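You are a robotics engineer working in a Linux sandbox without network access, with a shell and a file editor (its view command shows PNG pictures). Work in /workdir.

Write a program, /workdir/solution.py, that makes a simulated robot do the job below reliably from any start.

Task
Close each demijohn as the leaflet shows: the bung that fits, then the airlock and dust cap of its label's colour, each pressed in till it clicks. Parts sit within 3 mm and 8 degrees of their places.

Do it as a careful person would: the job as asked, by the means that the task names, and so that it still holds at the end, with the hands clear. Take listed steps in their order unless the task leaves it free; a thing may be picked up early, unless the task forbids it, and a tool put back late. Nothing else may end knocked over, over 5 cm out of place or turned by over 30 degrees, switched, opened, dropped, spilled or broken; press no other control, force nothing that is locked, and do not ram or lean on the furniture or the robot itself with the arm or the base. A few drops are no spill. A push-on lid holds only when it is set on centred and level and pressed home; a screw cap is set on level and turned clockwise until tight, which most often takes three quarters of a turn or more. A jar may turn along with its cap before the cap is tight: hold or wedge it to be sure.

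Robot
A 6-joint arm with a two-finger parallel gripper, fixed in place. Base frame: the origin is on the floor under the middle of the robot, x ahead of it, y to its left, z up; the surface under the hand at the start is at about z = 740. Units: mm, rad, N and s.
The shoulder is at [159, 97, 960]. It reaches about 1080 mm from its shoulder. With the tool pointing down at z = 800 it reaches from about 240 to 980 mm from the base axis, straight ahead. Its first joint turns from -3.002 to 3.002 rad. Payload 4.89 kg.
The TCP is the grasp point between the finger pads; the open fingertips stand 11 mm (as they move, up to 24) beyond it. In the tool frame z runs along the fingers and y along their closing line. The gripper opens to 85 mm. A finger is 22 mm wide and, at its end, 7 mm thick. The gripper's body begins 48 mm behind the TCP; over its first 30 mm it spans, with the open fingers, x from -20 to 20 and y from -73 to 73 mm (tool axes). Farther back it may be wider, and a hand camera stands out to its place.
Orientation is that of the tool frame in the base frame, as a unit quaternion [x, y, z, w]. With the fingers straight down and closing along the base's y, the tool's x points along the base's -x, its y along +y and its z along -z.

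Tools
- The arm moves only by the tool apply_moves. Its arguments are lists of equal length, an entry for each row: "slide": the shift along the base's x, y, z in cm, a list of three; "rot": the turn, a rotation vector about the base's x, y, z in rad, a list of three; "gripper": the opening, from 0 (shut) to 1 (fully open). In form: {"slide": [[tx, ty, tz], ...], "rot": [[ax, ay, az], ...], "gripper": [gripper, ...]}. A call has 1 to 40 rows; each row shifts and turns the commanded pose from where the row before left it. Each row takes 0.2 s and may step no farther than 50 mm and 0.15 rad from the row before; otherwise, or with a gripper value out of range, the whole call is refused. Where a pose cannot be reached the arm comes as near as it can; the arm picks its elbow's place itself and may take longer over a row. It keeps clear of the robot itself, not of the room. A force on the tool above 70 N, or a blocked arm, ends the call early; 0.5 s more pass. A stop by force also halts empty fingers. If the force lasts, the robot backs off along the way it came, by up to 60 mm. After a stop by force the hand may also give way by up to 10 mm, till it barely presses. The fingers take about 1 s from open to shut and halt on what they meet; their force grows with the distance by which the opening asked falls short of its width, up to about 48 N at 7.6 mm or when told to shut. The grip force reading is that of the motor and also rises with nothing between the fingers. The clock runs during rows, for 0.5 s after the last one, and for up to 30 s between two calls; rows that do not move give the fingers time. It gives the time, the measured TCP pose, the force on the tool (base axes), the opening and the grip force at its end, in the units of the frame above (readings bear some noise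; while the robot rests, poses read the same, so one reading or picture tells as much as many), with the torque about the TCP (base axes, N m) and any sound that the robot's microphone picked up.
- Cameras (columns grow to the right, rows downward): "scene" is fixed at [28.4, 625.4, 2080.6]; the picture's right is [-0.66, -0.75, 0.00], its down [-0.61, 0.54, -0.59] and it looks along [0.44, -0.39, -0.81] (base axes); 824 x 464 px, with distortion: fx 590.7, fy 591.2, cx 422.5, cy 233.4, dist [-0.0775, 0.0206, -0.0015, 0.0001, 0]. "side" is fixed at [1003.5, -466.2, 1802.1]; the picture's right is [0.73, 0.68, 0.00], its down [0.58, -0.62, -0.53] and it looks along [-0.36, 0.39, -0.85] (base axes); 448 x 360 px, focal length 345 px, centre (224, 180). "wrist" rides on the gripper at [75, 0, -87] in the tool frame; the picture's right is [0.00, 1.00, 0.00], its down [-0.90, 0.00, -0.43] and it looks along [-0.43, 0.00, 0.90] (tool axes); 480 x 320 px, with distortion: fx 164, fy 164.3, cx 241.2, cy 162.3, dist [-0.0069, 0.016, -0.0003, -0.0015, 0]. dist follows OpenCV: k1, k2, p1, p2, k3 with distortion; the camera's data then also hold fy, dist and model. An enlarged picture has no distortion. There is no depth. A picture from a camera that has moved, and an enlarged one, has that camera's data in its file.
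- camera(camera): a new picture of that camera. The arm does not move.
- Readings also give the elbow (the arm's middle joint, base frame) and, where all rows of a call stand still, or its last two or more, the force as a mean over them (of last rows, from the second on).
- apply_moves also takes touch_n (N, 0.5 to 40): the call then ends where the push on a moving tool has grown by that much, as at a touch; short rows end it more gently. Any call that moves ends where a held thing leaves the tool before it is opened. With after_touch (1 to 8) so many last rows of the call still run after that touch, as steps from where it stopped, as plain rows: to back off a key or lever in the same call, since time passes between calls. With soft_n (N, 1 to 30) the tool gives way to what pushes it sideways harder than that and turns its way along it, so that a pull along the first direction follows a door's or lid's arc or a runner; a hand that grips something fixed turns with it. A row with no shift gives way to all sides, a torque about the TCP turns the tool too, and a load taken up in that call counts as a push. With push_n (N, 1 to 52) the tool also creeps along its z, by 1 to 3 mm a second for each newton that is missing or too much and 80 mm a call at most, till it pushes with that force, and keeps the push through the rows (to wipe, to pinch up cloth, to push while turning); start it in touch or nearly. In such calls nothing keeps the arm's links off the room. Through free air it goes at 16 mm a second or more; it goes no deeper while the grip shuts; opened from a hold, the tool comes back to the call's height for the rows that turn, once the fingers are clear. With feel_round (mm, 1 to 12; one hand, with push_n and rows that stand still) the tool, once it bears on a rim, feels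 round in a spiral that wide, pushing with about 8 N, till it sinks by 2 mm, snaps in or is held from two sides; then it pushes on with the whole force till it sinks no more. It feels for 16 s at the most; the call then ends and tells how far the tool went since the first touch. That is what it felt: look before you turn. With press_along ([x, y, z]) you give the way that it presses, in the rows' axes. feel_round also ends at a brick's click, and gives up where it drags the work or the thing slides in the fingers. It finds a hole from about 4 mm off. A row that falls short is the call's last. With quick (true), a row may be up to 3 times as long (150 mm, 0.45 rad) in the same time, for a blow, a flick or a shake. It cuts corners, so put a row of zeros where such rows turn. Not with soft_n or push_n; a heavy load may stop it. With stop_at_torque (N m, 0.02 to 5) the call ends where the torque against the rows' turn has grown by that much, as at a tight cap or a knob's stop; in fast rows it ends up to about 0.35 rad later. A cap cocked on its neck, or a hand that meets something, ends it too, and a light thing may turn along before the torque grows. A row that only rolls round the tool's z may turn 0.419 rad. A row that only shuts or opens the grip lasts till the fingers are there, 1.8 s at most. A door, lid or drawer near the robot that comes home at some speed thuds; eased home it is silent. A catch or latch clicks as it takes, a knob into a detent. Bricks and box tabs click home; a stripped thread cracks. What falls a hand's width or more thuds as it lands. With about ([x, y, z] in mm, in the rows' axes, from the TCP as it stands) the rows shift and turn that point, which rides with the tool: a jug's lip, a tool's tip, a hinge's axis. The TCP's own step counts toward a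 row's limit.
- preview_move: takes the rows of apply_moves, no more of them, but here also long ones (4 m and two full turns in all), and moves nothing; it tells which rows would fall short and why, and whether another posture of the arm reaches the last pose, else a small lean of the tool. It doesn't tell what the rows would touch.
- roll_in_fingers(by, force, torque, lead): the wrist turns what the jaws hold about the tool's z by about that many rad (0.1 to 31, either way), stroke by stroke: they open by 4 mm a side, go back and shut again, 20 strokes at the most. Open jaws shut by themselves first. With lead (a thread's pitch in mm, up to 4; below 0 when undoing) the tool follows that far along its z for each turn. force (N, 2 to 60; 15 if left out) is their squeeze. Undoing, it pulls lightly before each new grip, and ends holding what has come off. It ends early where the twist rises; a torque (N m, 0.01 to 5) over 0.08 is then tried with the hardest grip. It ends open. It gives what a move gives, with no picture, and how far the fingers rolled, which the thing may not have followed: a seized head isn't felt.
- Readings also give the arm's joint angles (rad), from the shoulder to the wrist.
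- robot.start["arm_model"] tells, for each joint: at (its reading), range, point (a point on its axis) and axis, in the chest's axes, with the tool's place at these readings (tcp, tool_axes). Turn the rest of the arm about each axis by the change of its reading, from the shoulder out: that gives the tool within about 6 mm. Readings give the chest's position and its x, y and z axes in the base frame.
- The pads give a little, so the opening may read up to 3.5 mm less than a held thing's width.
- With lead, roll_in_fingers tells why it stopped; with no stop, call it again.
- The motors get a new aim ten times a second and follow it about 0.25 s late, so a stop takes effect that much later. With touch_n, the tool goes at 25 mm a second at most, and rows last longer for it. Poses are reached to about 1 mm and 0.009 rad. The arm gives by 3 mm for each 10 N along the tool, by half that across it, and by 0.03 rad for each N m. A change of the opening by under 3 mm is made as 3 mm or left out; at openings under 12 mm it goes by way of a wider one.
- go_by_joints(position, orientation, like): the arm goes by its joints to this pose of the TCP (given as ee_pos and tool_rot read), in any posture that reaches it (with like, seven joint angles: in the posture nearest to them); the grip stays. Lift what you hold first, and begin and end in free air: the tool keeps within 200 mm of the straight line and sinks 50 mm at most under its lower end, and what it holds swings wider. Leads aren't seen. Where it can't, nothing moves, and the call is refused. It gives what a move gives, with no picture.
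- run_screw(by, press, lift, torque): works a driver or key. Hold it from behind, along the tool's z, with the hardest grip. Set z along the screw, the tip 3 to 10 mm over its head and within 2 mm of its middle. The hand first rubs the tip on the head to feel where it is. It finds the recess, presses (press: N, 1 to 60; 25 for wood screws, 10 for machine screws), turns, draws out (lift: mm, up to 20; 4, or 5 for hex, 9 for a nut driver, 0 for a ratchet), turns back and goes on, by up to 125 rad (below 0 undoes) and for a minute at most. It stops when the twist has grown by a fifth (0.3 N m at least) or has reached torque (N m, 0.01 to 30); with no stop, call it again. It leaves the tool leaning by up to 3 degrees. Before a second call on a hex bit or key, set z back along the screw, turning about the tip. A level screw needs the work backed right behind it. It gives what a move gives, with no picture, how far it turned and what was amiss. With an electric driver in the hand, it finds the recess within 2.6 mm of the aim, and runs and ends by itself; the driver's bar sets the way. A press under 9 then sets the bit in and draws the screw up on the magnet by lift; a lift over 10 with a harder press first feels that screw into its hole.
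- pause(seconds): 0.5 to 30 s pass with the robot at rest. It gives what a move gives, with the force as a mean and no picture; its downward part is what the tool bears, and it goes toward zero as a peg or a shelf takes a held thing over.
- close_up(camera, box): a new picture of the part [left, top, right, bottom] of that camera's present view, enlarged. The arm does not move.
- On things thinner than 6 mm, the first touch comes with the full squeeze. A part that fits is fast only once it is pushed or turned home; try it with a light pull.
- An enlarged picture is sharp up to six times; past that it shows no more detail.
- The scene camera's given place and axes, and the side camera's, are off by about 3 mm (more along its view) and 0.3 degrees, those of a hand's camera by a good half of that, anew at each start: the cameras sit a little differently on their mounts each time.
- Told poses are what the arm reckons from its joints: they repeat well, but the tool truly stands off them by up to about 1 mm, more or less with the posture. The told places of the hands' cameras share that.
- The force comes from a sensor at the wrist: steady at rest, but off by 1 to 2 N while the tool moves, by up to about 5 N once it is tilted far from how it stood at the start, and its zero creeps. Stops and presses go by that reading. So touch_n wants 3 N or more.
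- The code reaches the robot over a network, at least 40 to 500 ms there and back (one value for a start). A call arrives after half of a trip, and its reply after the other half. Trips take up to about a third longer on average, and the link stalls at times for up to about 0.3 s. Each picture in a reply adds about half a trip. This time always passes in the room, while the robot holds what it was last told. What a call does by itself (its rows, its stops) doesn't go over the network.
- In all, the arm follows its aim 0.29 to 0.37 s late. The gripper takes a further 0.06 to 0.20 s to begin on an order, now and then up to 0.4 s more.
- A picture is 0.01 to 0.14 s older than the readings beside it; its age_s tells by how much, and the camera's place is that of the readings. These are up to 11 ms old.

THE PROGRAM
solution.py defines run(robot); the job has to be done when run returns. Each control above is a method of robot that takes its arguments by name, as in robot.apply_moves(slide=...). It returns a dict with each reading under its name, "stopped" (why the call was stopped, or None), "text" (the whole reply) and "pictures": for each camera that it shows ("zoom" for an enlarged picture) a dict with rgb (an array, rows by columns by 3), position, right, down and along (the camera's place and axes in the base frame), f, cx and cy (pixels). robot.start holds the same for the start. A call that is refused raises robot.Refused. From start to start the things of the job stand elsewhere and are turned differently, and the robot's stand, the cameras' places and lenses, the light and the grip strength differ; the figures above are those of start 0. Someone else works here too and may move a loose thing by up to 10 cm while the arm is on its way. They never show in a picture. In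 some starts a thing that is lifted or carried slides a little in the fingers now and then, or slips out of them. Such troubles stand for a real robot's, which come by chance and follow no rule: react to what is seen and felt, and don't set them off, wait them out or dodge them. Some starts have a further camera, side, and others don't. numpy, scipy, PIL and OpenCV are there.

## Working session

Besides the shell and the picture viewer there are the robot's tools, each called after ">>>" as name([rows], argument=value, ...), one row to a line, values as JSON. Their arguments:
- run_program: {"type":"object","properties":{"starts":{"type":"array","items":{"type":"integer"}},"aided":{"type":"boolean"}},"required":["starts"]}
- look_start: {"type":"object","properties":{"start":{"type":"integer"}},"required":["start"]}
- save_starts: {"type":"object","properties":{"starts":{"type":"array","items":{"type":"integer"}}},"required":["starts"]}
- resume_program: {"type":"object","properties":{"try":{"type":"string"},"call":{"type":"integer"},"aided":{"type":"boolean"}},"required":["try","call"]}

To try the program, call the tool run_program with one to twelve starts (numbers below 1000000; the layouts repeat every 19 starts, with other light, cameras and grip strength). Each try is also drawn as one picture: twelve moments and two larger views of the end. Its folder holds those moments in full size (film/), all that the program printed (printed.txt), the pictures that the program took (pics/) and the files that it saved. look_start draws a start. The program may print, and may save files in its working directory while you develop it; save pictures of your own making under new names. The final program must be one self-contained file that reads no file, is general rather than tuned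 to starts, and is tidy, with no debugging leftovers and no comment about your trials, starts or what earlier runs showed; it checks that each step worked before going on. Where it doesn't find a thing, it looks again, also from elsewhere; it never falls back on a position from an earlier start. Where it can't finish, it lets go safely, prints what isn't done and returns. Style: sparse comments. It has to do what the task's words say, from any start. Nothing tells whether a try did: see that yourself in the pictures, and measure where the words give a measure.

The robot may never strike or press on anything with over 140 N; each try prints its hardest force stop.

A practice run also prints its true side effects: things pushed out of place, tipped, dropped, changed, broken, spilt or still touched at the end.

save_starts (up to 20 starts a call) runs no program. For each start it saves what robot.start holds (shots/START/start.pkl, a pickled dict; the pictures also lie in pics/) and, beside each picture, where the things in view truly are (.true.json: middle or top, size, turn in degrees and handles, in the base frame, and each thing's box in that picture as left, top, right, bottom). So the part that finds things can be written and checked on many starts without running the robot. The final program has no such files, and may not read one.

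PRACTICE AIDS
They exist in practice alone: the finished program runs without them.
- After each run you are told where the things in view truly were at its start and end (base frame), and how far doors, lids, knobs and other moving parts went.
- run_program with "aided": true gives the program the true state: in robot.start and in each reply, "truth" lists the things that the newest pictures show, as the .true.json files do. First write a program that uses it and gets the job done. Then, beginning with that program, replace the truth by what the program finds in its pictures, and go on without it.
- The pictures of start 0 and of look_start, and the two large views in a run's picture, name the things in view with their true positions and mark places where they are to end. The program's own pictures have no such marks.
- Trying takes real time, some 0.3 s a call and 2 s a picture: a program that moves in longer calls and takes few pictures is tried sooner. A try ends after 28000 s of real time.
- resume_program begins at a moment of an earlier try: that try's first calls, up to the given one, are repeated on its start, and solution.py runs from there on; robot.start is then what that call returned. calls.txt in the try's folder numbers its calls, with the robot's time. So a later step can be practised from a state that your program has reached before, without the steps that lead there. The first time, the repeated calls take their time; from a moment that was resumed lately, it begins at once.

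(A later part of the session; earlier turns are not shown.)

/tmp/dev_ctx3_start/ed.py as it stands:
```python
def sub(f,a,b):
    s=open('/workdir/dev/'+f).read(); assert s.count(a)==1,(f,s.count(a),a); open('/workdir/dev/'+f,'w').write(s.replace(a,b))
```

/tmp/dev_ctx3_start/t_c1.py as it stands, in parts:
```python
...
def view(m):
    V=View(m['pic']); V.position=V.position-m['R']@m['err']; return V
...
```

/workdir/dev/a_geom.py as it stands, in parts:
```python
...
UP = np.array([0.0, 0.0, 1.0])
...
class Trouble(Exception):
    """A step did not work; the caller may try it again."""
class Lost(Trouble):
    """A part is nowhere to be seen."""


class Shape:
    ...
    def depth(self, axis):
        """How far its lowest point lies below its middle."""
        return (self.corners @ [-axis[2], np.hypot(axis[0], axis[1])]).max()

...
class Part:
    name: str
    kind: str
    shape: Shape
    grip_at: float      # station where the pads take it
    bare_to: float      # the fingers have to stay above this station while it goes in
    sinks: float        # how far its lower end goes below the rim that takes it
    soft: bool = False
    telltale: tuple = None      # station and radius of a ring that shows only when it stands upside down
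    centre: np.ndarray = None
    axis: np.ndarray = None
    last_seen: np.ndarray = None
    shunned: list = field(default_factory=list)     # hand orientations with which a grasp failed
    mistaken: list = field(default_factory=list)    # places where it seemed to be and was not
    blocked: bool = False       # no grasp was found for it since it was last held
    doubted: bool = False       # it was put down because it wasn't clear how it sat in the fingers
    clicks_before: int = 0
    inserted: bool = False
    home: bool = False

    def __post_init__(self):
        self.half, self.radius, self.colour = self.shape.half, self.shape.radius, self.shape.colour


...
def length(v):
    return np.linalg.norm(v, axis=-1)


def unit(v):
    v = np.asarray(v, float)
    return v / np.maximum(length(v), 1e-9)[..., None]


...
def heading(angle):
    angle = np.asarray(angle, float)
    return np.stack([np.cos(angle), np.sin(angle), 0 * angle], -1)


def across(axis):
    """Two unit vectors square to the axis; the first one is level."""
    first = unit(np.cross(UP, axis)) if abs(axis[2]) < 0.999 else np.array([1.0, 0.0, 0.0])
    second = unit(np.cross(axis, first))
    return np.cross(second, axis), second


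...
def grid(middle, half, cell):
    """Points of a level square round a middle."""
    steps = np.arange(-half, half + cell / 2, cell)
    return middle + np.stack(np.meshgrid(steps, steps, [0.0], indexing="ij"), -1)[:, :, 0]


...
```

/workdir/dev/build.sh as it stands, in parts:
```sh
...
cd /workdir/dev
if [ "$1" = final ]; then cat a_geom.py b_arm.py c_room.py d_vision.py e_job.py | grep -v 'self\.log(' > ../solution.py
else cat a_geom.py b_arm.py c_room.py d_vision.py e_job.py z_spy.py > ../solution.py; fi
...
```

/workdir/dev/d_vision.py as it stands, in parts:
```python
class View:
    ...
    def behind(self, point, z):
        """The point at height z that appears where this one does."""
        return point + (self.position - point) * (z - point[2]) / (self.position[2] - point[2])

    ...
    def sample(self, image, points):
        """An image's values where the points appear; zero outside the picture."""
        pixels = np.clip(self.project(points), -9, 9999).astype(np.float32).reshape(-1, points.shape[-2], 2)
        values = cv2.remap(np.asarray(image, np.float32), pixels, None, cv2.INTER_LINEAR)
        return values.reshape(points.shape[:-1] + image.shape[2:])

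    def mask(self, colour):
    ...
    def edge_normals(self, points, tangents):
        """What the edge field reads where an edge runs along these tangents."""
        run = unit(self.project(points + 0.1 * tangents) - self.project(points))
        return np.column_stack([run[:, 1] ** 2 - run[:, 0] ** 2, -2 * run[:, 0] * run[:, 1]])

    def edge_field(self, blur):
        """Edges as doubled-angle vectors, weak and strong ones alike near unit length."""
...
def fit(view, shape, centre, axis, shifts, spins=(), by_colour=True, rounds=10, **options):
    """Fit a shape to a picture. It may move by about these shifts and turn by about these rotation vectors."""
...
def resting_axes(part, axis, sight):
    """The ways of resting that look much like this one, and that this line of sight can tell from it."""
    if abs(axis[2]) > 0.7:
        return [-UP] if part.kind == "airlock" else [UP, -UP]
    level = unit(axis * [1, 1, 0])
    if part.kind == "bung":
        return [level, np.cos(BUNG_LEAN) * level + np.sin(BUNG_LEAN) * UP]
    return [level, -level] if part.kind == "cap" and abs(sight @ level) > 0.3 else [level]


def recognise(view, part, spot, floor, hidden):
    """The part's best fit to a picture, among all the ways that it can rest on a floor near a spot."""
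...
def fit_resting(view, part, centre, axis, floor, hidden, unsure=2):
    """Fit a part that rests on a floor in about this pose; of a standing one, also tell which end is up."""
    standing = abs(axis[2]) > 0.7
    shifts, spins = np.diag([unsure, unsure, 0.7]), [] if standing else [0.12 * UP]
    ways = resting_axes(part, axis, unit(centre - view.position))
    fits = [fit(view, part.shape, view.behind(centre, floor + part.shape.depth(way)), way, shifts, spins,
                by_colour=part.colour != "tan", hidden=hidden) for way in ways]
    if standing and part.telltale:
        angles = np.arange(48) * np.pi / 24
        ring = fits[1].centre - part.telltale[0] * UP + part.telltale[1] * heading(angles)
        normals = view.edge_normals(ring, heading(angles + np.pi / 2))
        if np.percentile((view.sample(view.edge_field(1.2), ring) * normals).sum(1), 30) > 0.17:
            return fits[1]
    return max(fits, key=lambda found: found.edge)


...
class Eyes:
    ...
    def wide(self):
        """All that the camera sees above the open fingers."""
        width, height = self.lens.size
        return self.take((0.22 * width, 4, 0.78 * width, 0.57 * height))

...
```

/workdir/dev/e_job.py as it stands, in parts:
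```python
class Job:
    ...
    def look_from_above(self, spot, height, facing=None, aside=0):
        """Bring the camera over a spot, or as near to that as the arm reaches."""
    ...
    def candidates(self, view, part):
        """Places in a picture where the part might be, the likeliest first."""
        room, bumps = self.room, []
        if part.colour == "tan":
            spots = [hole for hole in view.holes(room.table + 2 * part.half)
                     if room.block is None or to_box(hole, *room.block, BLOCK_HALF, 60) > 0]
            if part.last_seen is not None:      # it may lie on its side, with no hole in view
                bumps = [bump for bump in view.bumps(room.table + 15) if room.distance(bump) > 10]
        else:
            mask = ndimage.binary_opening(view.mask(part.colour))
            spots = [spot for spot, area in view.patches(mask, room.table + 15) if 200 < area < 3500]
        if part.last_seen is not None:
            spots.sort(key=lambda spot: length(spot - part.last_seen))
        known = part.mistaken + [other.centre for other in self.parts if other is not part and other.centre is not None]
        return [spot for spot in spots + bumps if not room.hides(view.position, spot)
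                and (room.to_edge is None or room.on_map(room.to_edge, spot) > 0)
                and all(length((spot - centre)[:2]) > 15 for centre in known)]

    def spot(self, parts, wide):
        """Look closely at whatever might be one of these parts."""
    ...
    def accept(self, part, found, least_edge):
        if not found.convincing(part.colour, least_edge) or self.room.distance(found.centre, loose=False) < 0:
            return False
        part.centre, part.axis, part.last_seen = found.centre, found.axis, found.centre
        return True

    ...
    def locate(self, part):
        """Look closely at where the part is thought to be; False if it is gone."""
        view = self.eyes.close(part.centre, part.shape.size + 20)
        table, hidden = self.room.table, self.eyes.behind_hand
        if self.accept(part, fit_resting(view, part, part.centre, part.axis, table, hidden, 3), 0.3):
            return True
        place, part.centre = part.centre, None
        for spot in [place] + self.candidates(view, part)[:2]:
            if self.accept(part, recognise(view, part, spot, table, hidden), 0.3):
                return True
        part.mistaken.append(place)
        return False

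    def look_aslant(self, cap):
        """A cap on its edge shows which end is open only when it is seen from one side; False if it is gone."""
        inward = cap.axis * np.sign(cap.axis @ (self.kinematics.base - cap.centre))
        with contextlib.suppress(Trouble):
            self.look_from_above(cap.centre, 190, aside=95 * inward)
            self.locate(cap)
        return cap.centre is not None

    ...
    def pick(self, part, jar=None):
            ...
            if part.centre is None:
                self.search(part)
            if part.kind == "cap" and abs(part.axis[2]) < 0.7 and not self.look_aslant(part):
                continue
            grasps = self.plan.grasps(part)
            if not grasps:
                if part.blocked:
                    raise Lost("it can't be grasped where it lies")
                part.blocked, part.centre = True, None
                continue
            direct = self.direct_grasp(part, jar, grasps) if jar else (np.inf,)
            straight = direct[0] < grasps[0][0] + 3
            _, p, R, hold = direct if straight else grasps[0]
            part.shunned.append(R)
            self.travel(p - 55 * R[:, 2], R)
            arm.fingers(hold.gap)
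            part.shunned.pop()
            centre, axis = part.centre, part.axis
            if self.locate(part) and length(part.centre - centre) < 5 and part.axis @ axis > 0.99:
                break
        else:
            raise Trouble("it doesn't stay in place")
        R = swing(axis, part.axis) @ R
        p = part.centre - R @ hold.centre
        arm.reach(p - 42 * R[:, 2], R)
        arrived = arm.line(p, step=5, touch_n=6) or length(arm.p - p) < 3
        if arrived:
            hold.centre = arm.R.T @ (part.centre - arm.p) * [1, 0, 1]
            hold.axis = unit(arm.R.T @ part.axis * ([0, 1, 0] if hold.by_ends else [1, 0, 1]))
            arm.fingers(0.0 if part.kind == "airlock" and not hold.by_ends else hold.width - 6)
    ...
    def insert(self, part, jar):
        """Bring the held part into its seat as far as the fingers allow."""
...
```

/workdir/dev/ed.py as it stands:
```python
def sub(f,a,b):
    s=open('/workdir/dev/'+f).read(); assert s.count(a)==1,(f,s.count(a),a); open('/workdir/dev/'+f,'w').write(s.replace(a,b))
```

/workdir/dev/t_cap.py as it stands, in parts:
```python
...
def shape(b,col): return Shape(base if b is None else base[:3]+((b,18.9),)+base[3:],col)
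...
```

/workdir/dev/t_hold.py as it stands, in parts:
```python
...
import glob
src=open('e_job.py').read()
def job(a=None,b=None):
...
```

```bash
cd /workdir && cat dev/z_spy.py dev/t_common.py dev/t_tell.py dev/lg.sh dev/show.py dev/lint.py; ls runs | tail -30
```

```text
import pickle, traceback, time as _time
np.set_printoptions(precision=1, suppress=True, linewidth=170)
_LOG=open('log.txt','w'); _CALLS=open('texts.txt','w'); _print=print
def print(*a):
    _print(*a); _print('>>',*a,file=_LOG,flush=True)
class Spy:
    def __init__(s,robot):
        s.robot=robot; s.start=robot.start; s.Refused=robot.Refused; s.meta=[]; s.tag=None; s.now={}; s.truth={t['name']:t for t in s.start.get('truth',[])}; s.n=0; s.last=s.start; s.job=None; s.drops={}; s.rng=np.random.default_rng(int(_time.time()))
    def log(s,*a): _print('[%d p%d t%s]'%(s.n,len(s.meta)-1,s.last.get('time')),*a,file=_LOG,flush=True)
    def __getattr__(s,name):
        def f(**kw):
            held=s.job.held
            if DROPS and held and name=='apply_moves' and len(kw['slide'])>12 and len(kw)==3 and s.drops.get(held.name,0)<DROPS:
                s.drops[held.name]=s.drops.get(held.name,0)+1; g=kw['gripper'][0]; k=int(s.rng.integers(4,len(kw['slide'])-4))
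                kw=dict(slide=kw['slide'][:k+3],rot=kw['rot'][:k+3],gripper=[g]*k+[0.65]*3); r=s.robot.apply_moves(**kw)
                r=s.robot.apply_moves(slide=[[0,0,0]],rot=[[0,0,0]],gripper=[g]); r['stopped']='forced drop'; s.log('DROP',held.name,k)
            else: r=getattr(s.robot,name)(**kw)
            s.n+=1
            if 'ee_pos' in r: s.last=r
            _print(s.n,name,{k:v for k,v in kw.items() if k not in('slide','rot','gripper')},(len(kw['slide']),np.sum(kw['slide'],0)*10,round(kw['gripper'][-1]*85,1)) if 'slide' in kw else '',' | '.join(l for l in r['text'].split('\n') if not l.startswith(('chest','elbow','joints allow','truth'))) if not r.get('pictures') else '',file=_CALLS,flush=True)
            if r.get('pictures'):
                s.now={t['name']:t for t in r.get('truth',[])}
                for n,t in s.now.items():
                    old=s.truth.get(n)
                    if old and t['centre'][2]<775 and old['centre'][2]<775 and np.linalg.norm(np.subtract(t['centre'],old['centre']))>5: s.log('TRUE MOVE',n,old['centre'],t['centre'],t['tilt'])
                s.truth.update(s.now)
                pic=list(r['pictures'].values())[0]
                s.meta.append(dict(call=s.n,tag=s.tag,truth=s.now,p=s.last['ee_pos'],quat=s.last['tool_rot'],gap=s.last['finger_gap'],err=s.job.eyes.error.copy(),table=s.job.room.table,pic={**pic,'rgb':cv2.imencode('.png',pic['rgb'])[1]}))
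            if r.get('heard') or (r['stopped'] and 'as much as was asked' not in r['stopped']): s.log('HEARD',r.get('heard'),'STOP',r['stopped'],'gap',r.get('finger_gap'),'at',r.get('ee_pos'),'F',r.get('force'))
            return r
        return f
def truth_pose(t):
    y,k=np.radians(t['yaw']),np.radians(t['tilt'])
    return np.array(t['centre']),np.array([np.sin(y)*np.sin(k),-np.cos(y)*np.sin(k),np.cos(k)])
_fit=fit
def fit(*a,**k):
    f=_fit(*a,**k); FITS.append(f); return f
FITS=[]
def fs(f): return 'e%.2f f%.2f s%.2f x%.2f'%(f.edge,f.fill,f.spill,f.echo)
_Job=Job
class Job(_Job):
    def __init__(self,robot):
        spy=Spy(robot); spy.job=self; super().__init__(spy); self.log=spy.log; JOBS.append(self)
    def err(self,part,c,a):
        t=self.robot.now.get(part.name)
        if not t: return ''
        tc,ta=truth_pose(t); return 'ERR %s %.1fdeg'%(c-tc,np.degrees(np.arccos(np.clip(ta@a,-1,1))) if t['tilt']>60 or t['tilt']<1 else abs(np.degrees(np.arccos(min(a[2],1)))-t['tilt']))
    def measure_necks(self,m,a):
        self.robot.tag=('neck',m,a); super().measure_necks(m,a); self.log('necks',[s[2] for s in self.sightings],[j.lip.radius.item() for j in self.room.jars])
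    def calibrate(self,table=None):
        super().calibrate(table); self.log('calibrated',self.eyes.error,'table %.1f'%self.room.table,'crate',self.room.crate[0],'pitch',np.linalg.norm(np.diff([j.rim for j in self.room.jars],axis=0),axis=1))
    def survey(self,v):
        self.robot.tag=('wide',); super().survey(v); self.log('survey',[j.colour for j in self.room.jars],'block',self.room.block,'leaflet',self.room.leaflet,'missing',[p.name for p in self.parts if p.centre is None])
    def spot(self,parts,wide):
        self.robot.tag=('far',); super().spot(parts,wide); self.robot.tag=('wide',)
    def is_bare(self,spot):
        self.robot.tag=('bare',spot); r=super().is_bare(spot); self.log('bare',spot,r); return r
    def accept(self,part,f,*a):
        r=super().accept(part,f,*a); self.log('accept' if r else 'reject',part.name,fs(f),f.centre,f.axis,self.err(part,f.centre,f.axis)); return r
    def search(self,part):
        self.robot.tag=('wide',); self.log('SEARCH',part.name,part.last_seen); super().search(part)
    def locate(self,part):
        self.robot.tag=('locate',part.name,part.centre,part.axis); return super().locate(part)
    def pick(self,part,jar=None):
        r=super().pick(part,jar); self.log('picked',part.name,'straight',r,'hold',self.hold.centre,self.hold.axis,'gap',self.arm.gap,self.arm.squeeze); return r
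    def put_down(self):
        self.log('put down',self.held.name); super().put_down()
    def measure_hold(self):
        h,part,arm=self.hold,self.held,self.arm; c,a=h.centre,h.axis; self.robot.tag=('hold',part.name,c,a); n=len(FITS)
        try: return super().measure_hold()
        finally: self.log('hold',part.name,[fs(f) for f in FITS[n:]],'moved',h.centre-c,'turned %.1f'%np.degrees(np.arccos(min(a@h.axis,1))),'gap',arm.gap,arm.squeeze,self.err(part,arm.p+arm.R@h.centre,arm.R@h.axis))
    def measure_mouth(self,jar):
        self.robot.tag=('mouth',jar.fitted[-1].name if jar.fitted else jar.lip.radius.item(),jar.rim+jar.stack*UP)
        try: m=super().measure_mouth(jar); self.log('mouth off',m-jar.rim-jar.stack*UP); return m+MISS*heading(RANDOM.uniform(0,6.3))
        finally: self.log('mouth',fs(FITS[-1]),self.err(jar.fitted[-1],FITS[-1].centre,UP) if jar.fitted else '')
JOBS=[]; MISS=0.0; DROPS=1
_run=run
def run(robot):
    try: _run(robot)
    except Exception: print(traceback.format_exc())
    finally:
        spy=JOBS[0].robot; pickle.dump(spy.meta,open('meta.pkl','wb')); print('calls',spy.n,'pics',len(spy.meta),'cpu %.0f'%_time.process_time())
import pickle,json,time,sys,os
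HERE=os.path.dirname(os.path.abspath(__file__))
for f in ('a_geom','b_arm','c_room','d_vision'):
    if os.path.exists(f'{HERE}/{f}.py'): exec(open(f'{HERE}/{f}.py').read())
np.set_printoptions(precision=2,suppress=True,linewidth=150)
F=pickle.load(open(HERE+'/frames.pkl','rb'))
LEAF=[(317,256,.9),(360,206,8.5),(287,207,12.4),(336,180,1.9),(350,221,-7.4),(368,225,-2.8),(277,182,2.9),(319,224,7.3),(266,156,-16.2),(286,227,-2.5),(253,218,-.3),(417,146,1.8),(317,234,10.1),(262,211,18.3),(388,164,-4.4),(310,247,-2),(371,229,2.3),(397,113,.9),(226,184,1)]
def truth(i):
    d={}
    for c in ['scene','wrist','side']:
        for t in json.load(open(f'{HERE}/../shots/{i}/pics/000_{c}.true.json'))['things']: d[t['name']]=t
    return d
def setup(i):
    s=pickle.load(open(f'{HERE}/../shots/{i}/start.pkl','rb')); K=Kinematics(s)
    parts=make_parts(); room=Room(parts); T=truth(i)
    x,y,a=F[i%19]; u=heading(np.radians(a+90)); v=heading(np.radians(a)); o=np.array([x,y,740.])
    room.crate=(o,u); room.block=(o-310*u-30*v,v); lu,lv,la=LEAF[i%19]; room.leaflet=(o+lu*u+lv*v,heading(np.radians(a+90+la)))
    room.jars=[Demijohn(o+k*125*u+196*UP,colour=c) for k,c in ((1,'red'),(0,'yellow'),(-1,'blue'))]
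    for p in parts:
        t=T[p.name]; p.centre=np.array(t['centre']); ya=np.radians(t['yaw'])
        p.axis=UP if t['tilt']<45 else np.array([np.sin(ya),-np.cos(ya),0])
    return s,K,room,parts,o,u,v
def load(run):
    M=pickle.load(open(f'/workdir/runs/{run}/meta.pkl','rb'))
    for m in M:
        m['pic']['rgb']=cv2.imdecode(m['pic']['rgb'],1); m['R']=Rotation.from_quat(m['quat']).as_matrix(); m['p']=np.array(m['p'])
    return M
def truth_pose(t):
    y,k=np.radians(t['yaw']),np.radians(t['tilt'])
    return np.array(t['centre']),np.array([np.sin(y)*np.sin(k),-np.cos(y)*np.sin(k),np.cos(k)])
def montage(ims,cols,name='m'):
    ims=list(ims)
    while len(ims)%cols: ims.append(ims[0]*0)
    cv2.imwrite(f'/workdir/my/{name}.png',np.vstack([np.hstack(ims[i:i+cols]) for i in range(0,len(ims),cols)]))
def draw(V,shape,f,text='',scale=1,hidden=None):
    im=cv2.resize((V.rgb[...,::-1]*255).astype(np.uint8),None,fx=scale,fy=scale,interpolation=cv2.INTER_CUBIC if scale>1 else cv2.INTER_AREA)
    if f is not None:
        P,_=shape.edges(f.axis,V.position-f.centre); P=P+f.centre
        if hidden: P=P[~hidden(P)]
        for p in V.project(P): cv2.circle(im,tuple(np.round(((p+.5)*scale-.5)*16).astype(int).tolist()),12,(255,0,255),-1,cv2.LINE_AA,4)
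        text+=f' e{f.edge:.2f} f{f.fill:.2f} s{f.spill:.2f}'
    cv2.putText(im,text,(4,14),0,0.45,(0,0,0),3); cv2.putText(im,text,(4,14),0,0.45,(255,255,255),1)
    return im
import types
def view(m):
    V=View(m['pic']); V.position=V.position-m['R']@m['err']; return V
def hider(m):
    e=Eyes.__new__(Eyes); e.arm=types.SimpleNamespace(p=m['p'],R=m['R'],gap=m['gap']); e.mount=m['R'].T@(np.array(m['pic']['position'])-m['p']); e.error=m['err']; return e.behind_hand
from t_common import *
parts={p.name:p for p in make_parts()}; ims=[]
for run in ('024_start2','021_start119','015_start8','013_start3','020_start1'):
    n=0
    for i,m in enumerate(load(run)):
        if m['tag'][0] not in('far','locate'): continue
        for name,t in m['truth'].items():
            if 'cap' not in name or abs(t['tilt']-90)>8 or t['centre'][2]>770: continue
            V=view(m); c,a=truth_pose(t); c=c+(m['table']-740)*UP; a=unit(a*[1,1,0]); part=parts[name]
            ob=unit(c-V.position)@a
            if not V.shows(V.project(c),60) or n>=8 or abs(ob)<0.2: continue
            n+=1; a=a*np.sign(ob); h=hider(m)
            fs=[fit(V,part.shape,c,s*a,np.diag([2,2,.7]),[0.12*UP],hidden=h) for s in (1,-1)]
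            f=fs[0]; ang=np.arange(48)*np.pi/24; e1,e2=across(f.axis); sp=lambda x:np.outer(np.cos(x),e1)+np.outer(np.sin(x),e2)
            ring=f.centre+part.telltale[0]*f.axis+part.telltale[1]*sp(ang)
            val=(V.sample(V.edge_field(1.2),ring)*V.edge_normals(ring,sp(ang+np.pi/2))).sum(1)
            face=f.centre-7*f.axis+np.vstack([r*sp(ang) for r in (3,7,11)]); side=f.centre+np.vstack([s*f.axis+18.9*(np.outer(np.sin(np.linspace(-.8,.8,9)),e1)+np.outer(np.cos(np.linspace(-.8,.8,9)),e2*np.sign(e2[2]))) for s in (-4,0,4)])
            txt='%d ob%.2f e%.2f/%.2f p%.2f m%.2f'%(i,abs(ob),fs[0].edge,fs[1].edge,np.percentile(val,30),val.mean())
            print(run,txt,'face/side',np.median(V.sample(V.value,face))/np.median(V.sample(V.value,side)))
            im=draw(V,None,None); x,y=V.project(c).astype(int); w=int(30*V.focal[0]/length(c-V.position)); im=cv2.resize(cv2.getRectSubPix(im,(2*w,2*w),(float(x),float(y))),(250,250))
            cv2.putText(im,txt,(2,14),0,0.4,(255,255,255),1); ims.append(im)
montage(ims,6)
#!/bin/bash
# condensed logs
for r in "$@"; do echo "== $r"; grep -E 'DROP|TRUE MOVE|>>|SEARCH|felt|fetching|put down|left the tool|reject.*e0\.[3-9]|ERR.* ([5-9]|[0-9][0-9]+)\.[0-9]deg' /workdir/runs/$r/log.txt | grep -vE 'reject.*e0\.[0-2]|airlock.*(179|180)\.[0-9]deg' | cut -c1-${W:-170}; done
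import sys,pickle,cv2,numpy as np
run=sys.argv[1]; sel=sys.argv[2]; cols=int(sys.argv[3]) if len(sys.argv)>3 else 4; w=int(sys.argv[4]) if len(sys.argv)>4 else 360
M=pickle.load(open(f'/workdir/runs/{run}/meta.pkl','rb'))
if sel=='list':
    print(' '.join(f"{i}:{m['call']}:{m['tag'][0]}" for i,m in enumerate(M))); sys.exit()
idx=[]
for s in sel.split(','):
    if '-' in s: a,b=s.split('-'); idx+=range(int(a),int(b)+1)
    elif s.isdigit(): idx.append(int(s))
    else: idx+=[i for i,m in enumerate(M) if m['tag'][0]==s]
ims=[]
for i in idx:
    if i>=len(M): continue
    im=cv2.imdecode(M[i]['pic']['rgb'],1)[:,:,::-1]; im=cv2.resize(im,(w,w*2//3),interpolation=cv2.INTER_AREA)
    cv2.putText(im,f"{i}:{M[i]['call']} {M[i]['tag'][0]}",(4,14),0,0.45,(255,0,255),1); ims.append(im)
while len(ims)%cols: ims.append(ims[0]*0)
cv2.imwrite('/workdir/my/m.png',np.vstack([np.hstack(ims[i:i+cols]) for i in range(0,len(ims),cols)]))
import ast,re,collections
src=open('/workdir/solution.py').read(); T=ast.parse(src)
defs=set()
for n in ast.walk(T):
    if isinstance(n,(ast.FunctionDef,ast.ClassDef)): defs.add(n.name)
    if isinstance(n,ast.Name) and isinstance(n.ctx,ast.Store) and n.id.isupper(): defs.add(n.id)
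    if isinstance(n,ast.Attribute) and isinstance(n.ctx,ast.Store): defs.add(n.attr)
    if isinstance(n,ast.AnnAssign): defs.add(n.target.id)
    if isinstance(n,(ast.Import,ast.ImportFrom)): defs|={a.asname or a.name for a in n.names}
loads=collections.Counter()
for n in ast.walk(T):
    if isinstance(n,ast.Name) and isinstance(n.ctx,ast.Load): loads[n.id]+=1
    if isinstance(n,ast.Attribute) and isinstance(n.ctx,ast.Load): loads[n.attr]+=1
print('unused',[d for d in defs if not loads[d] and not d.startswith('__')])
for f in ast.walk(T):
    if isinstance(f,ast.FunctionDef):
        st={n.id for n in ast.walk(f) if isinstance(n,ast.Name) and isinstance(n.ctx,ast.Store)}|{a.arg for a in f.args.args}
        ld={n.id for n in ast.walk(f) if isinstance(n,ast.Name) and isinstance(n.ctx,ast.Load)}
        u=st-ld-{'_','self'}
        if u: print('unused local',f.name,u)
L=src.split('\n')
for i,l in enumerate(L):
    if re.match(r'(class|def|@)',l) and not L[i-1].startswith('@') and (L[i-1] or L[i-2] or not L[i-3]): print('blank lines',i+1,l)
    if len(l)>120: print('long',i+1)
021_start113
021_start114
021_start119
021_start120
021_start126
021_start128
021_start129
021_start131
021_start136
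021_start141
021_start149
021_start156
022_start119
022_start131
023_start200
023_start201
023_start202
023_start203
023_start204
023_start205
023_start206
023_start207
023_start208
023_start209
023_start210
023_start211
024_start12
024_start16
024_start2
024_start9
```

```bash
cd /workdir/dev && cp e_job.py old3_e_job.py && cp d_vision.py old3_d_vision.py && sed -i 's/DROPS=1/DROPS=0/' z_spy.py && cat > /tmp/p1.py <<'EOF'
import sys; sys.path.insert(0,'/workdir/dev')
from ed import sub
sub('a_geom.py','''    telltale: tuple = None      # station and radius of a ring that shows only when it stands upside down''',
'''    telltale: tuple = None      # station and radius of a ring that shows only from its lower end''')
sub('d_vision.py','''        return [-UP] if part.kind == "airlock" else [UP, -UP]
''','''        return [-UP] if part.kind == "airlock" and part.last_seen is None else [UP, -UP]
''')
sub('d_vision.py','''    """Fit a part that rests on a floor in about this pose; of a standing one, also tell which end is up."""
    standing = abs(axis[2]) > 0.7
    shifts, spins = np.diag([unsure, unsure, 0.7]), [] if standing else [0.12 * UP]
    ways = resting_axes(part, axis, unit(centre - view.position))
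    fits = [fit(view, part.shape, view.behind(centre, floor + part.shape.depth(way)), way, shifts, spins,
                by_colour=part.colour != "tan", hidden=hidden) for way in ways]
    if standing and part.telltale:
        angles = np.arange(48) * np.pi / 24
        ring = fits[1].centre - part.telltale[0] * UP + part.telltale[1] * heading(angles)
        normals = view.edge_normals(ring, heading(angles + np.pi / 2))
        if np.percentile((view.sample(view.edge_field(1.2), ring) * normals).sum(1), 30) > 0.17:
            return fits[1]
    return max(fits, key=lambda found: found.edge)
''','''    """Fit a part that rests on a floor in about this pose, and tell which of its ends is which."""
    standing, sight = abs(axis[2]) > 0.7, unit(centre - view.position)
    shifts, spins = np.diag([unsure, unsure, 0.7]), [] if standing else [0.12 * UP]
    fits = [fit(view, part.shape, view.behind(centre, floor + part.shape.depth(way)), way, shifts, spins,
                by_colour=part.colour != "tan", hidden=hidden) for way in resting_axes(part, axis, sight)]
    if part.telltale and fits[0].axis @ fits[-1].axis < 0:
        from_top, from_below = sorted(fits, key=lambda found: found.axis @ sight)
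        if shows_ring(view, from_below, *part.telltale):
            return from_below
        if not standing:
            return from_top
    return max(fits, key=lambda found: found.edge)


def shows_ring(view, found, station, radius):
    """Whether the picture has an edge most of the way round this ring of a fitted part."""
    spokes = heading(np.arange(48) * np.pi / 24)[:, :2] @ np.array(across(found.axis))
    ring = found.centre + station * found.axis + radius * spokes
    normals = view.edge_normals(ring, np.cross(found.axis, spokes))
    return np.percentile((view.sample(view.edge_field(1.2), ring) * normals).sum(1), 30) > 0.17
''')
sub('e_job.py','''        known = part.mistaken + [other.centre for other in self.parts if other is not part and other.centre is not None]
''','''        others = [other for other in self.parts if other is not part and other.centre is not None]
        known = part.mistaken + [other.centre for other in others
                                 if view.sample(view.mask(other.colour), grid(other.centre, 12, 4)).mean() > 0.2]
''')
sub('e_job.py','''            if self.accept(part, recognise(view, part, spot, table, hidden), 0.3):
                return True
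''','''            if self.accept(part, recognise(view, part, spot, table, hidden), 0.25):
                return True
''')
sub('e_job.py','''    def look_aslant(self, cap):''','''    def look_afresh(self, place):
        """Find the parts round a place anew; what fell or was moved there may have shifted them."""
        self.look_from_above(np.r_[place[:2], self.room.table], 400)
        nearby = [part for part in self.parts if part.centre is not None and length(part.centre - place) < 110]
        for part in nearby:
            part.centre = None
        self.spot(nearby, self.eyes.wide())

    def look_aslant(self, cap):''')
sub('e_job.py','''                part.blocked, part.centre = True, None
                continue
''','''                part.blocked = True
                self.look_afresh(part.centre)
                continue
''')
sub('e_job.py','''            raise Trouble("it doesn't stay in place")''','''            raise Lost("it is not where it seems to be")''')
sub('a_geom.py','''    """A part is nowhere to be seen."""''','''    """A part can't be found or taken; trying again at once won't help."""''')
EOF
python3 /tmp/p1.py; grep -n "airlock" ../runs/024_start9/log.txt | sed -n 1,60p | cut -c1-200
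```

```text
7:[14 p8 t30.4] reject red airlock e0.13 f0.77 s0.01 x0.12 [ 688.2 -350.9  778.7] [ 0.  0. -1.] ERR [563.2 317.1  22.7] 90.0deg
9:[15 p9 t30.4] reject blue airlock e0.19 f0.57 s0.00 x0.09 [ 845.5 -265.5  759.6] [-0.5  0.8  0. ] ERR [589.5 117.5   3.6] 176.6deg
15:[26 p17 t84.0] accept yellow airlock e0.46 f0.89 s0.00 x0.20 [ 408.2 -372.8  759.7] [-1.   0.1  0. ] ERR [0.2 0.2 3.7] 0.2deg
17:[28 p19 t84.0] accept blue airlock e0.47 f0.92 s0.00 x0.17 [ 255.9 -383.3  759.4] [ 0.6 -0.8  0. ] ERR [-0.1 -0.3  3.4] 0.1deg
18:[31 p21 t96.0] accept red airlock e0.39 f0.92 s0.00 x0.12 [ 125.3 -667.9  759.5] [ 0.7 -0.7  0. ] ERR [0.3 0.1 3.5] 0.3deg
43:[81 p31 t229.0] TRUE MOVE yellow airlock [408.0, -373.0, 756.0] [420.0, -274.0, 756.0] 90
98:[197 p54 t530.7] accept red airlock e0.41 f0.90 s0.01 x0.16 [ 124.6 -668.   755.3] [ 0.7 -0.8  0. ] ERR [-0.4  0.  -0.7] 1.1deg
99:[201 p54 t539.9] picked red airlock straight True hold [13.6 -0.  21.3] [-0.9 -0.  -0.3] gap 31.7 62.5
100:[201 p54 t539.9] DROP red airlock 4
102:>> red airlock: the move was stopped (forced drop)
103:[203 p54 t546.4] SEARCH red airlock [ 143.1 -698.4  966. ]
104:[206 p54 t551.8] TRUE MOVE red airlock [125.0, -668.0, 756.0] [98.0, -667.0, 756.0] 90
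105:[207 p56 t551.8] accept red airlock e0.44 f0.91 s0.00 x0.12 [  97.3 -666.7  755.8] [-0.5  0.9  0. ] ERR [-0.7  0.3 -0.2] 0.5deg
106:[210 p57 t565.1] accept red airlock e0.45 f0.82 s0.00 x0.14 [  97.8 -666.8  755.1] [-0.5  0.9  0. ] ERR [-0.2  0.2 -0.9] 0.3deg
107:[214 p57 t574.2] picked red airlock straight True hold [15.8  0.  12.3] [-1.   0.  -0.1] gap 31.7 40.5
108:[217 p58 t588.5] hold red airlock ['e0.46 f0.93 s0.00 x0.10', 'e0.47 f0.94 s0.00 x0.11'] moved [-0.2  0.4  0.5] turned 0.0 gap 31.7 63.1 ERR [ 0.3 -0.6  1.1] 0.4deg
111:[221 p59 t597.1] depth red airlock 18.3 [-1.8  2.  13.8]
114:[230 p60 t620.0] reject yellow airlock e0.04 f0.00 s0.00 x0.03 [ 411.3 -369.   756.2] [-1.   0.2  0. ] ERR [ -8.7 -95.    0.2] 7.2deg
115:[230 p60 t620.0] reject yellow airlock e0.16 f0.00 s0.00 x0.11 [ 435.3 -383.2  756.2] [0.6 0.8 0. ] ERR [  15.3 -109.2    0.2] 117.0deg
116:[230 p60 t620.0] SEARCH yellow airlock [ 408.2 -372.8  756. ]
117:[234 p62 t629.1] accept yellow airlock e0.42 f0.90 s0.00 x0.12 [ 420.9 -274.   756. ] [-1.   0.1  0. ] ERR [ 0.9  0.  -0. ] 0.2deg
118:[237 p63 t637.0] accept yellow airlock e0.45 f0.92 s0.00 x0.20 [ 420.3 -273.2  755.7] [-1.   0.1  0. ] ERR [ 0.3  0.8 -0.3] 0.4deg
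119:[241 p63 t646.0] picked yellow airlock straight True hold [14.1 -0.  18.1] [-0.9 -0.  -0.3] gap 31.7 62.7
120:[241 p63 t646.0] DROP yellow airlock 23
122:>> yellow airlock: the move was stopped (forced drop)
123:[243 p63 t656.0] SEARCH yellow airlock [ 407.7 -395.5  984.6]
125:[246 p63 t664.6] TRUE MOVE yellow airlock [420.0, -274.0, 756.0] [50.0, -580.0, 756.0] 90
126:[251 p68 t676.2] accept yellow airlock e0.45 f0.95 s0.01 x0.14 [  49.3 -579.4  755.9] [ 0.4 -0.9  0. ] ERR [-0.7  0.6 -0.1] 179.7deg
127:[254 p69 t690.1] accept yellow airlock e0.50 f0.94 s0.00 x0.20 [  49.2 -578.7  755.5] [ 0.4 -0.9  0. ] ERR [-0.8  1.3 -0.5] 179.8deg
128:[258 p69 t699.5] picked yellow airlock straight True hold [13.6  0.  21.8] [-0.9  0.  -0.5] gap 31.4 62.2
129:[261 p70 t712.7] hold yellow airlock ['e0.44 f0.83 s0.00 x0.09', 'e0.45 f0.87 s0.00 x0.09'] moved [-1.5 -0.5 -0.3] turned 0.0 gap 31.4 62.6 ERR [ 0.3 -0.6 -0.1] 0.3deg
132:[265 p71 t721.5] depth yellow airlock 18.9 [-1.9  1.4  9.4]
160:>> not done: silicone bung, yellow dust cap, blue airlock, blue dust cap
```

```bash
cd /workdir; sed -n 135,165p runs/024_start9/log.txt | cut -c1-200; echo; grep -n "airlock" runs/024_start16/log.txt | sed -n 10,40p | cut -c1-200
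```

```text
[273 p71 t739.5] TRUE MOVE red dust cap [592.0, 9.0, 747.0] [677.0, 55.0, 747.0] 0
[273 p72 t739.5] reject red dust cap e0.04 f0.00 s0.00 x0.02 [596.7  12.9 747.1] [0. 0. 1.] ERR [-80.3 -42.1   0.1] 0.0deg
[273 p72 t739.5] reject red dust cap e0.09 f0.00 s0.00 x0.07 [565.6 -12.4 758.8] [0.7 0.7 0. ] ERR [-111.4  -67.4   11.8] 90.0deg
[273 p72 t739.5] SEARCH red dust cap [591.4   9.1 764.5]
[277 p74 t748.0] accept red dust cap e0.66 f0.92 s0.00 x0.23 [676.2  54.8 747.1] [0. 0. 1.] ERR [-0.8 -0.2  0.1] 0.0deg
[280 p75 t755.8] accept red dust cap e0.59 f0.95 s0.00 x0.11 [676.7  55.7 746.1] [0. 0. 1.] ERR [-0.3  0.7 -0.9] 0.0deg
[284 p75 t765.2] picked red dust cap straight True hold [ 0.   0.  17.5] [ 0.  0. -1.] gap 37.6 30.7
[286 p76 t773.2] hold red dust cap ['e0.64 f0.98 s0.00 x0.09', 'e0.64 f0.97 s0.00 x0.09'] moved [0.  0.  0.6] turned 0.0 gap 37.6 30.4 ERR [-0.3  0.1 -1.1] 0.3deg
[287 p77 t773.2] mouth off [ 0.1 -0.1 -0.5]
[287 p77 t773.2] mouth e0.57 f0.66 s0.01 x0.35 ERR [-0.4  0.9 -0.5] 0.0deg
[290 p77 t780.8] depth red dust cap 8.3 [-1.1 -0.1  6.9]
[297 p77 t795.8] touch top [-0.3  0.   1.3] [-1.8 -0.1  2.2]
[300 p77 t800.3] HEARD snap STOP None gap 13.2 at [579.3, -402.4, 1030.3] F [-1.9, 1.6, 19.7]
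[300 p77 t800.3] pressed [ 579.3 -402.4 1030.3] [-1.9  1.4 19.8] True
[300 p77 t800.3] top at [-0.2 -0.4 -0. ]
[305 p78 t811.6] accept yellow dust cap e0.65 f0.98 s0.00 x0.18 [ 504.1 -304.8  746.2] [0. 0. 1.] ERR [ 0.1  0.2 -0.8] 0.0deg
[309 p78 t821.0] picked yellow dust cap straight True hold [ 0.2 -0.  19.7] [-0.2  0.  -1. ] gap 37.6 36.1
[309 p78 t821.0] DROP yellow dust cap 12
[310 p78 t826.8] HEARD None STOP forced drop gap 31.7 at [393.3, -408.2, 1041.8] F [-1.0, -1.1, 1.0]
>> yellow dust cap: the move was stopped (forced drop)
[311 p78 t828.2] SEARCH yellow dust cap [ 393.4 -408.2 1041.8]
[314 p78 t833.5] TRUE MOVE yellow dust cap [504.0, -305.0, 747.0] [420.0, -401.0, 747.0] 0
>> yellow dust cap: it was not found
[344 p95 t907.3] SEARCH yellow dust cap [ 393.4 -408.2 1041.8]
>> yellow dust cap: it was not found
>> not done: silicone bung, yellow dust cap, blue airlock, blue dust cap
>> calls 377 pics 113 cpu 140

94:[170 p56 t461.5] SEARCH red airlock [ 573.6 -254.8  835.5]
95:[173 p56 t467.6] TRUE MOVE red airlock [517.0, -167.0, 756.0] [624.0, -219.0, 756.0] 90
96:[174 p58 t467.6] accept red airlock e0.43 f0.82 s0.00 x0.17 [ 623.7 -218.4  756.6] [ 0.6 -0.8  0. ] ERR [-0.3  0.6  0.6] 179.2deg
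97:[177 p59 t475.6] accept red airlock e0.48 f0.73 s0.00 x0.18 [ 623.4 -217.6  755.6] [ 0.6 -0.8  0. ] ERR [-0.6  1.4 -0.4] 179.3deg
98:[181 p59 t484.4] picked red airlock straight True hold [13.3  0.  21.5] [-0.9 -0.  -0.5] gap 31.3 48.5
99:[184 p60 t498.2] hold red airlock ['e0.42 f0.97 s0.01 x0.09', 'e0.43 f0.95 s0.00 x0.09'] moved [-1.   0.3 -0. ] turned 0.0 gap 31.3 48.5 ERR [1.5 0.9 0.7] 0.4deg
102:[188 p61 t506.9] depth red airlock 19.3 [-2.   3.7  9. ]
105:[198 p62 t529.5] accept yellow airlock e0.57 f0.92 s0.00 x0.20 [ 510.5 -271.7  755.4] [-0.9  0.4  0. ] ERR [ 1.5 -0.7 -0.6] 0.4deg
106:[202 p62 t538.3] picked yellow airlock straight True hold [13.2  0.  22.6] [-0.9 -0.  -0.5] gap 32.1 48.1
107:[202 p62 t538.3] DROP yellow airlock 31
109:>> yellow airlock: the move was stopped (forced drop)
110:[204 p62 t549.7] SEARCH yellow airlock [ 567.3    5.5 1016.3]
111:[207 p62 t557.8] TRUE MOVE yellow airlock [509.0, -271.0, 756.0] [588.0, 41.0, 756.0] 90
112:[208 p64 t557.8] accept yellow airlock e0.46 f0.93 s0.01 x0.17 [588.7  41.8 756.3] [ 1. -0.  0.] ERR [0.7 0.8 0.3] 179.7deg
113:[211 p65 t569.0] accept yellow airlock e0.50 f0.78 s0.00 x0.09 [588.6  41.8 755.4] [ 1. -0.  0.] ERR [ 0.6  0.8 -0.6] 179.7deg
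114:[215 p65 t577.7] picked yellow airlock straight False hold [11.7 -0.   5.5] [-0.8 -0.   0.6] gap 31.6 48.9
115:[215 p65 t577.7] put down yellow airlock
116:[217 p66 t586.4] hold yellow airlock ['e0.42 f0.77 s0.00 x0.11', 'e0.45 f0.69 s0.00 x0.11'] moved [-0.6 -0.3  0.3] turned 0.0 gap 31.6 49.5 ERR [-0.1 -0.1 -0.5] 179.6deg
117:[223 p67 t601.7] accept yellow airlock e0.54 f0.82 s0.00 x0.19 [379.5 443.  755.6] [-0.1 -1.   0. ] ERR [-0.5  1.  -0.4] 179.9deg
118:[225 p68 t604.6] accept yellow airlock e0.52 f0.73 s0.00 x0.19 [379.8 443.2 755.5] [-0.1 -1.   0. ] ERR [-0.2  1.2 -0.5] 179.8deg
119:[229 p68 t613.4] picked yellow airlock straight True hold [12.9 -0.  22.5] [-0.9 -0.  -0.5] gap 31.3 48.9
120:[231 p69 t621.6] hold yellow airlock ['e0.42 f0.93 s0.00 x0.11', 'e0.42 f0.88 s0.00 x0.11'] moved [-0.6  0.   0. ] turned 0.0 gap 31.3 48.9 ERR [ 1.6  0.  -0.1] 0.1deg
123:[235 p70 t630.0] depth yellow airlock 19.2 [-1.9  3.5 10.4]
168:>> not done: silicone bung, yellow dust cap, blue airlock, blue dust cap
```

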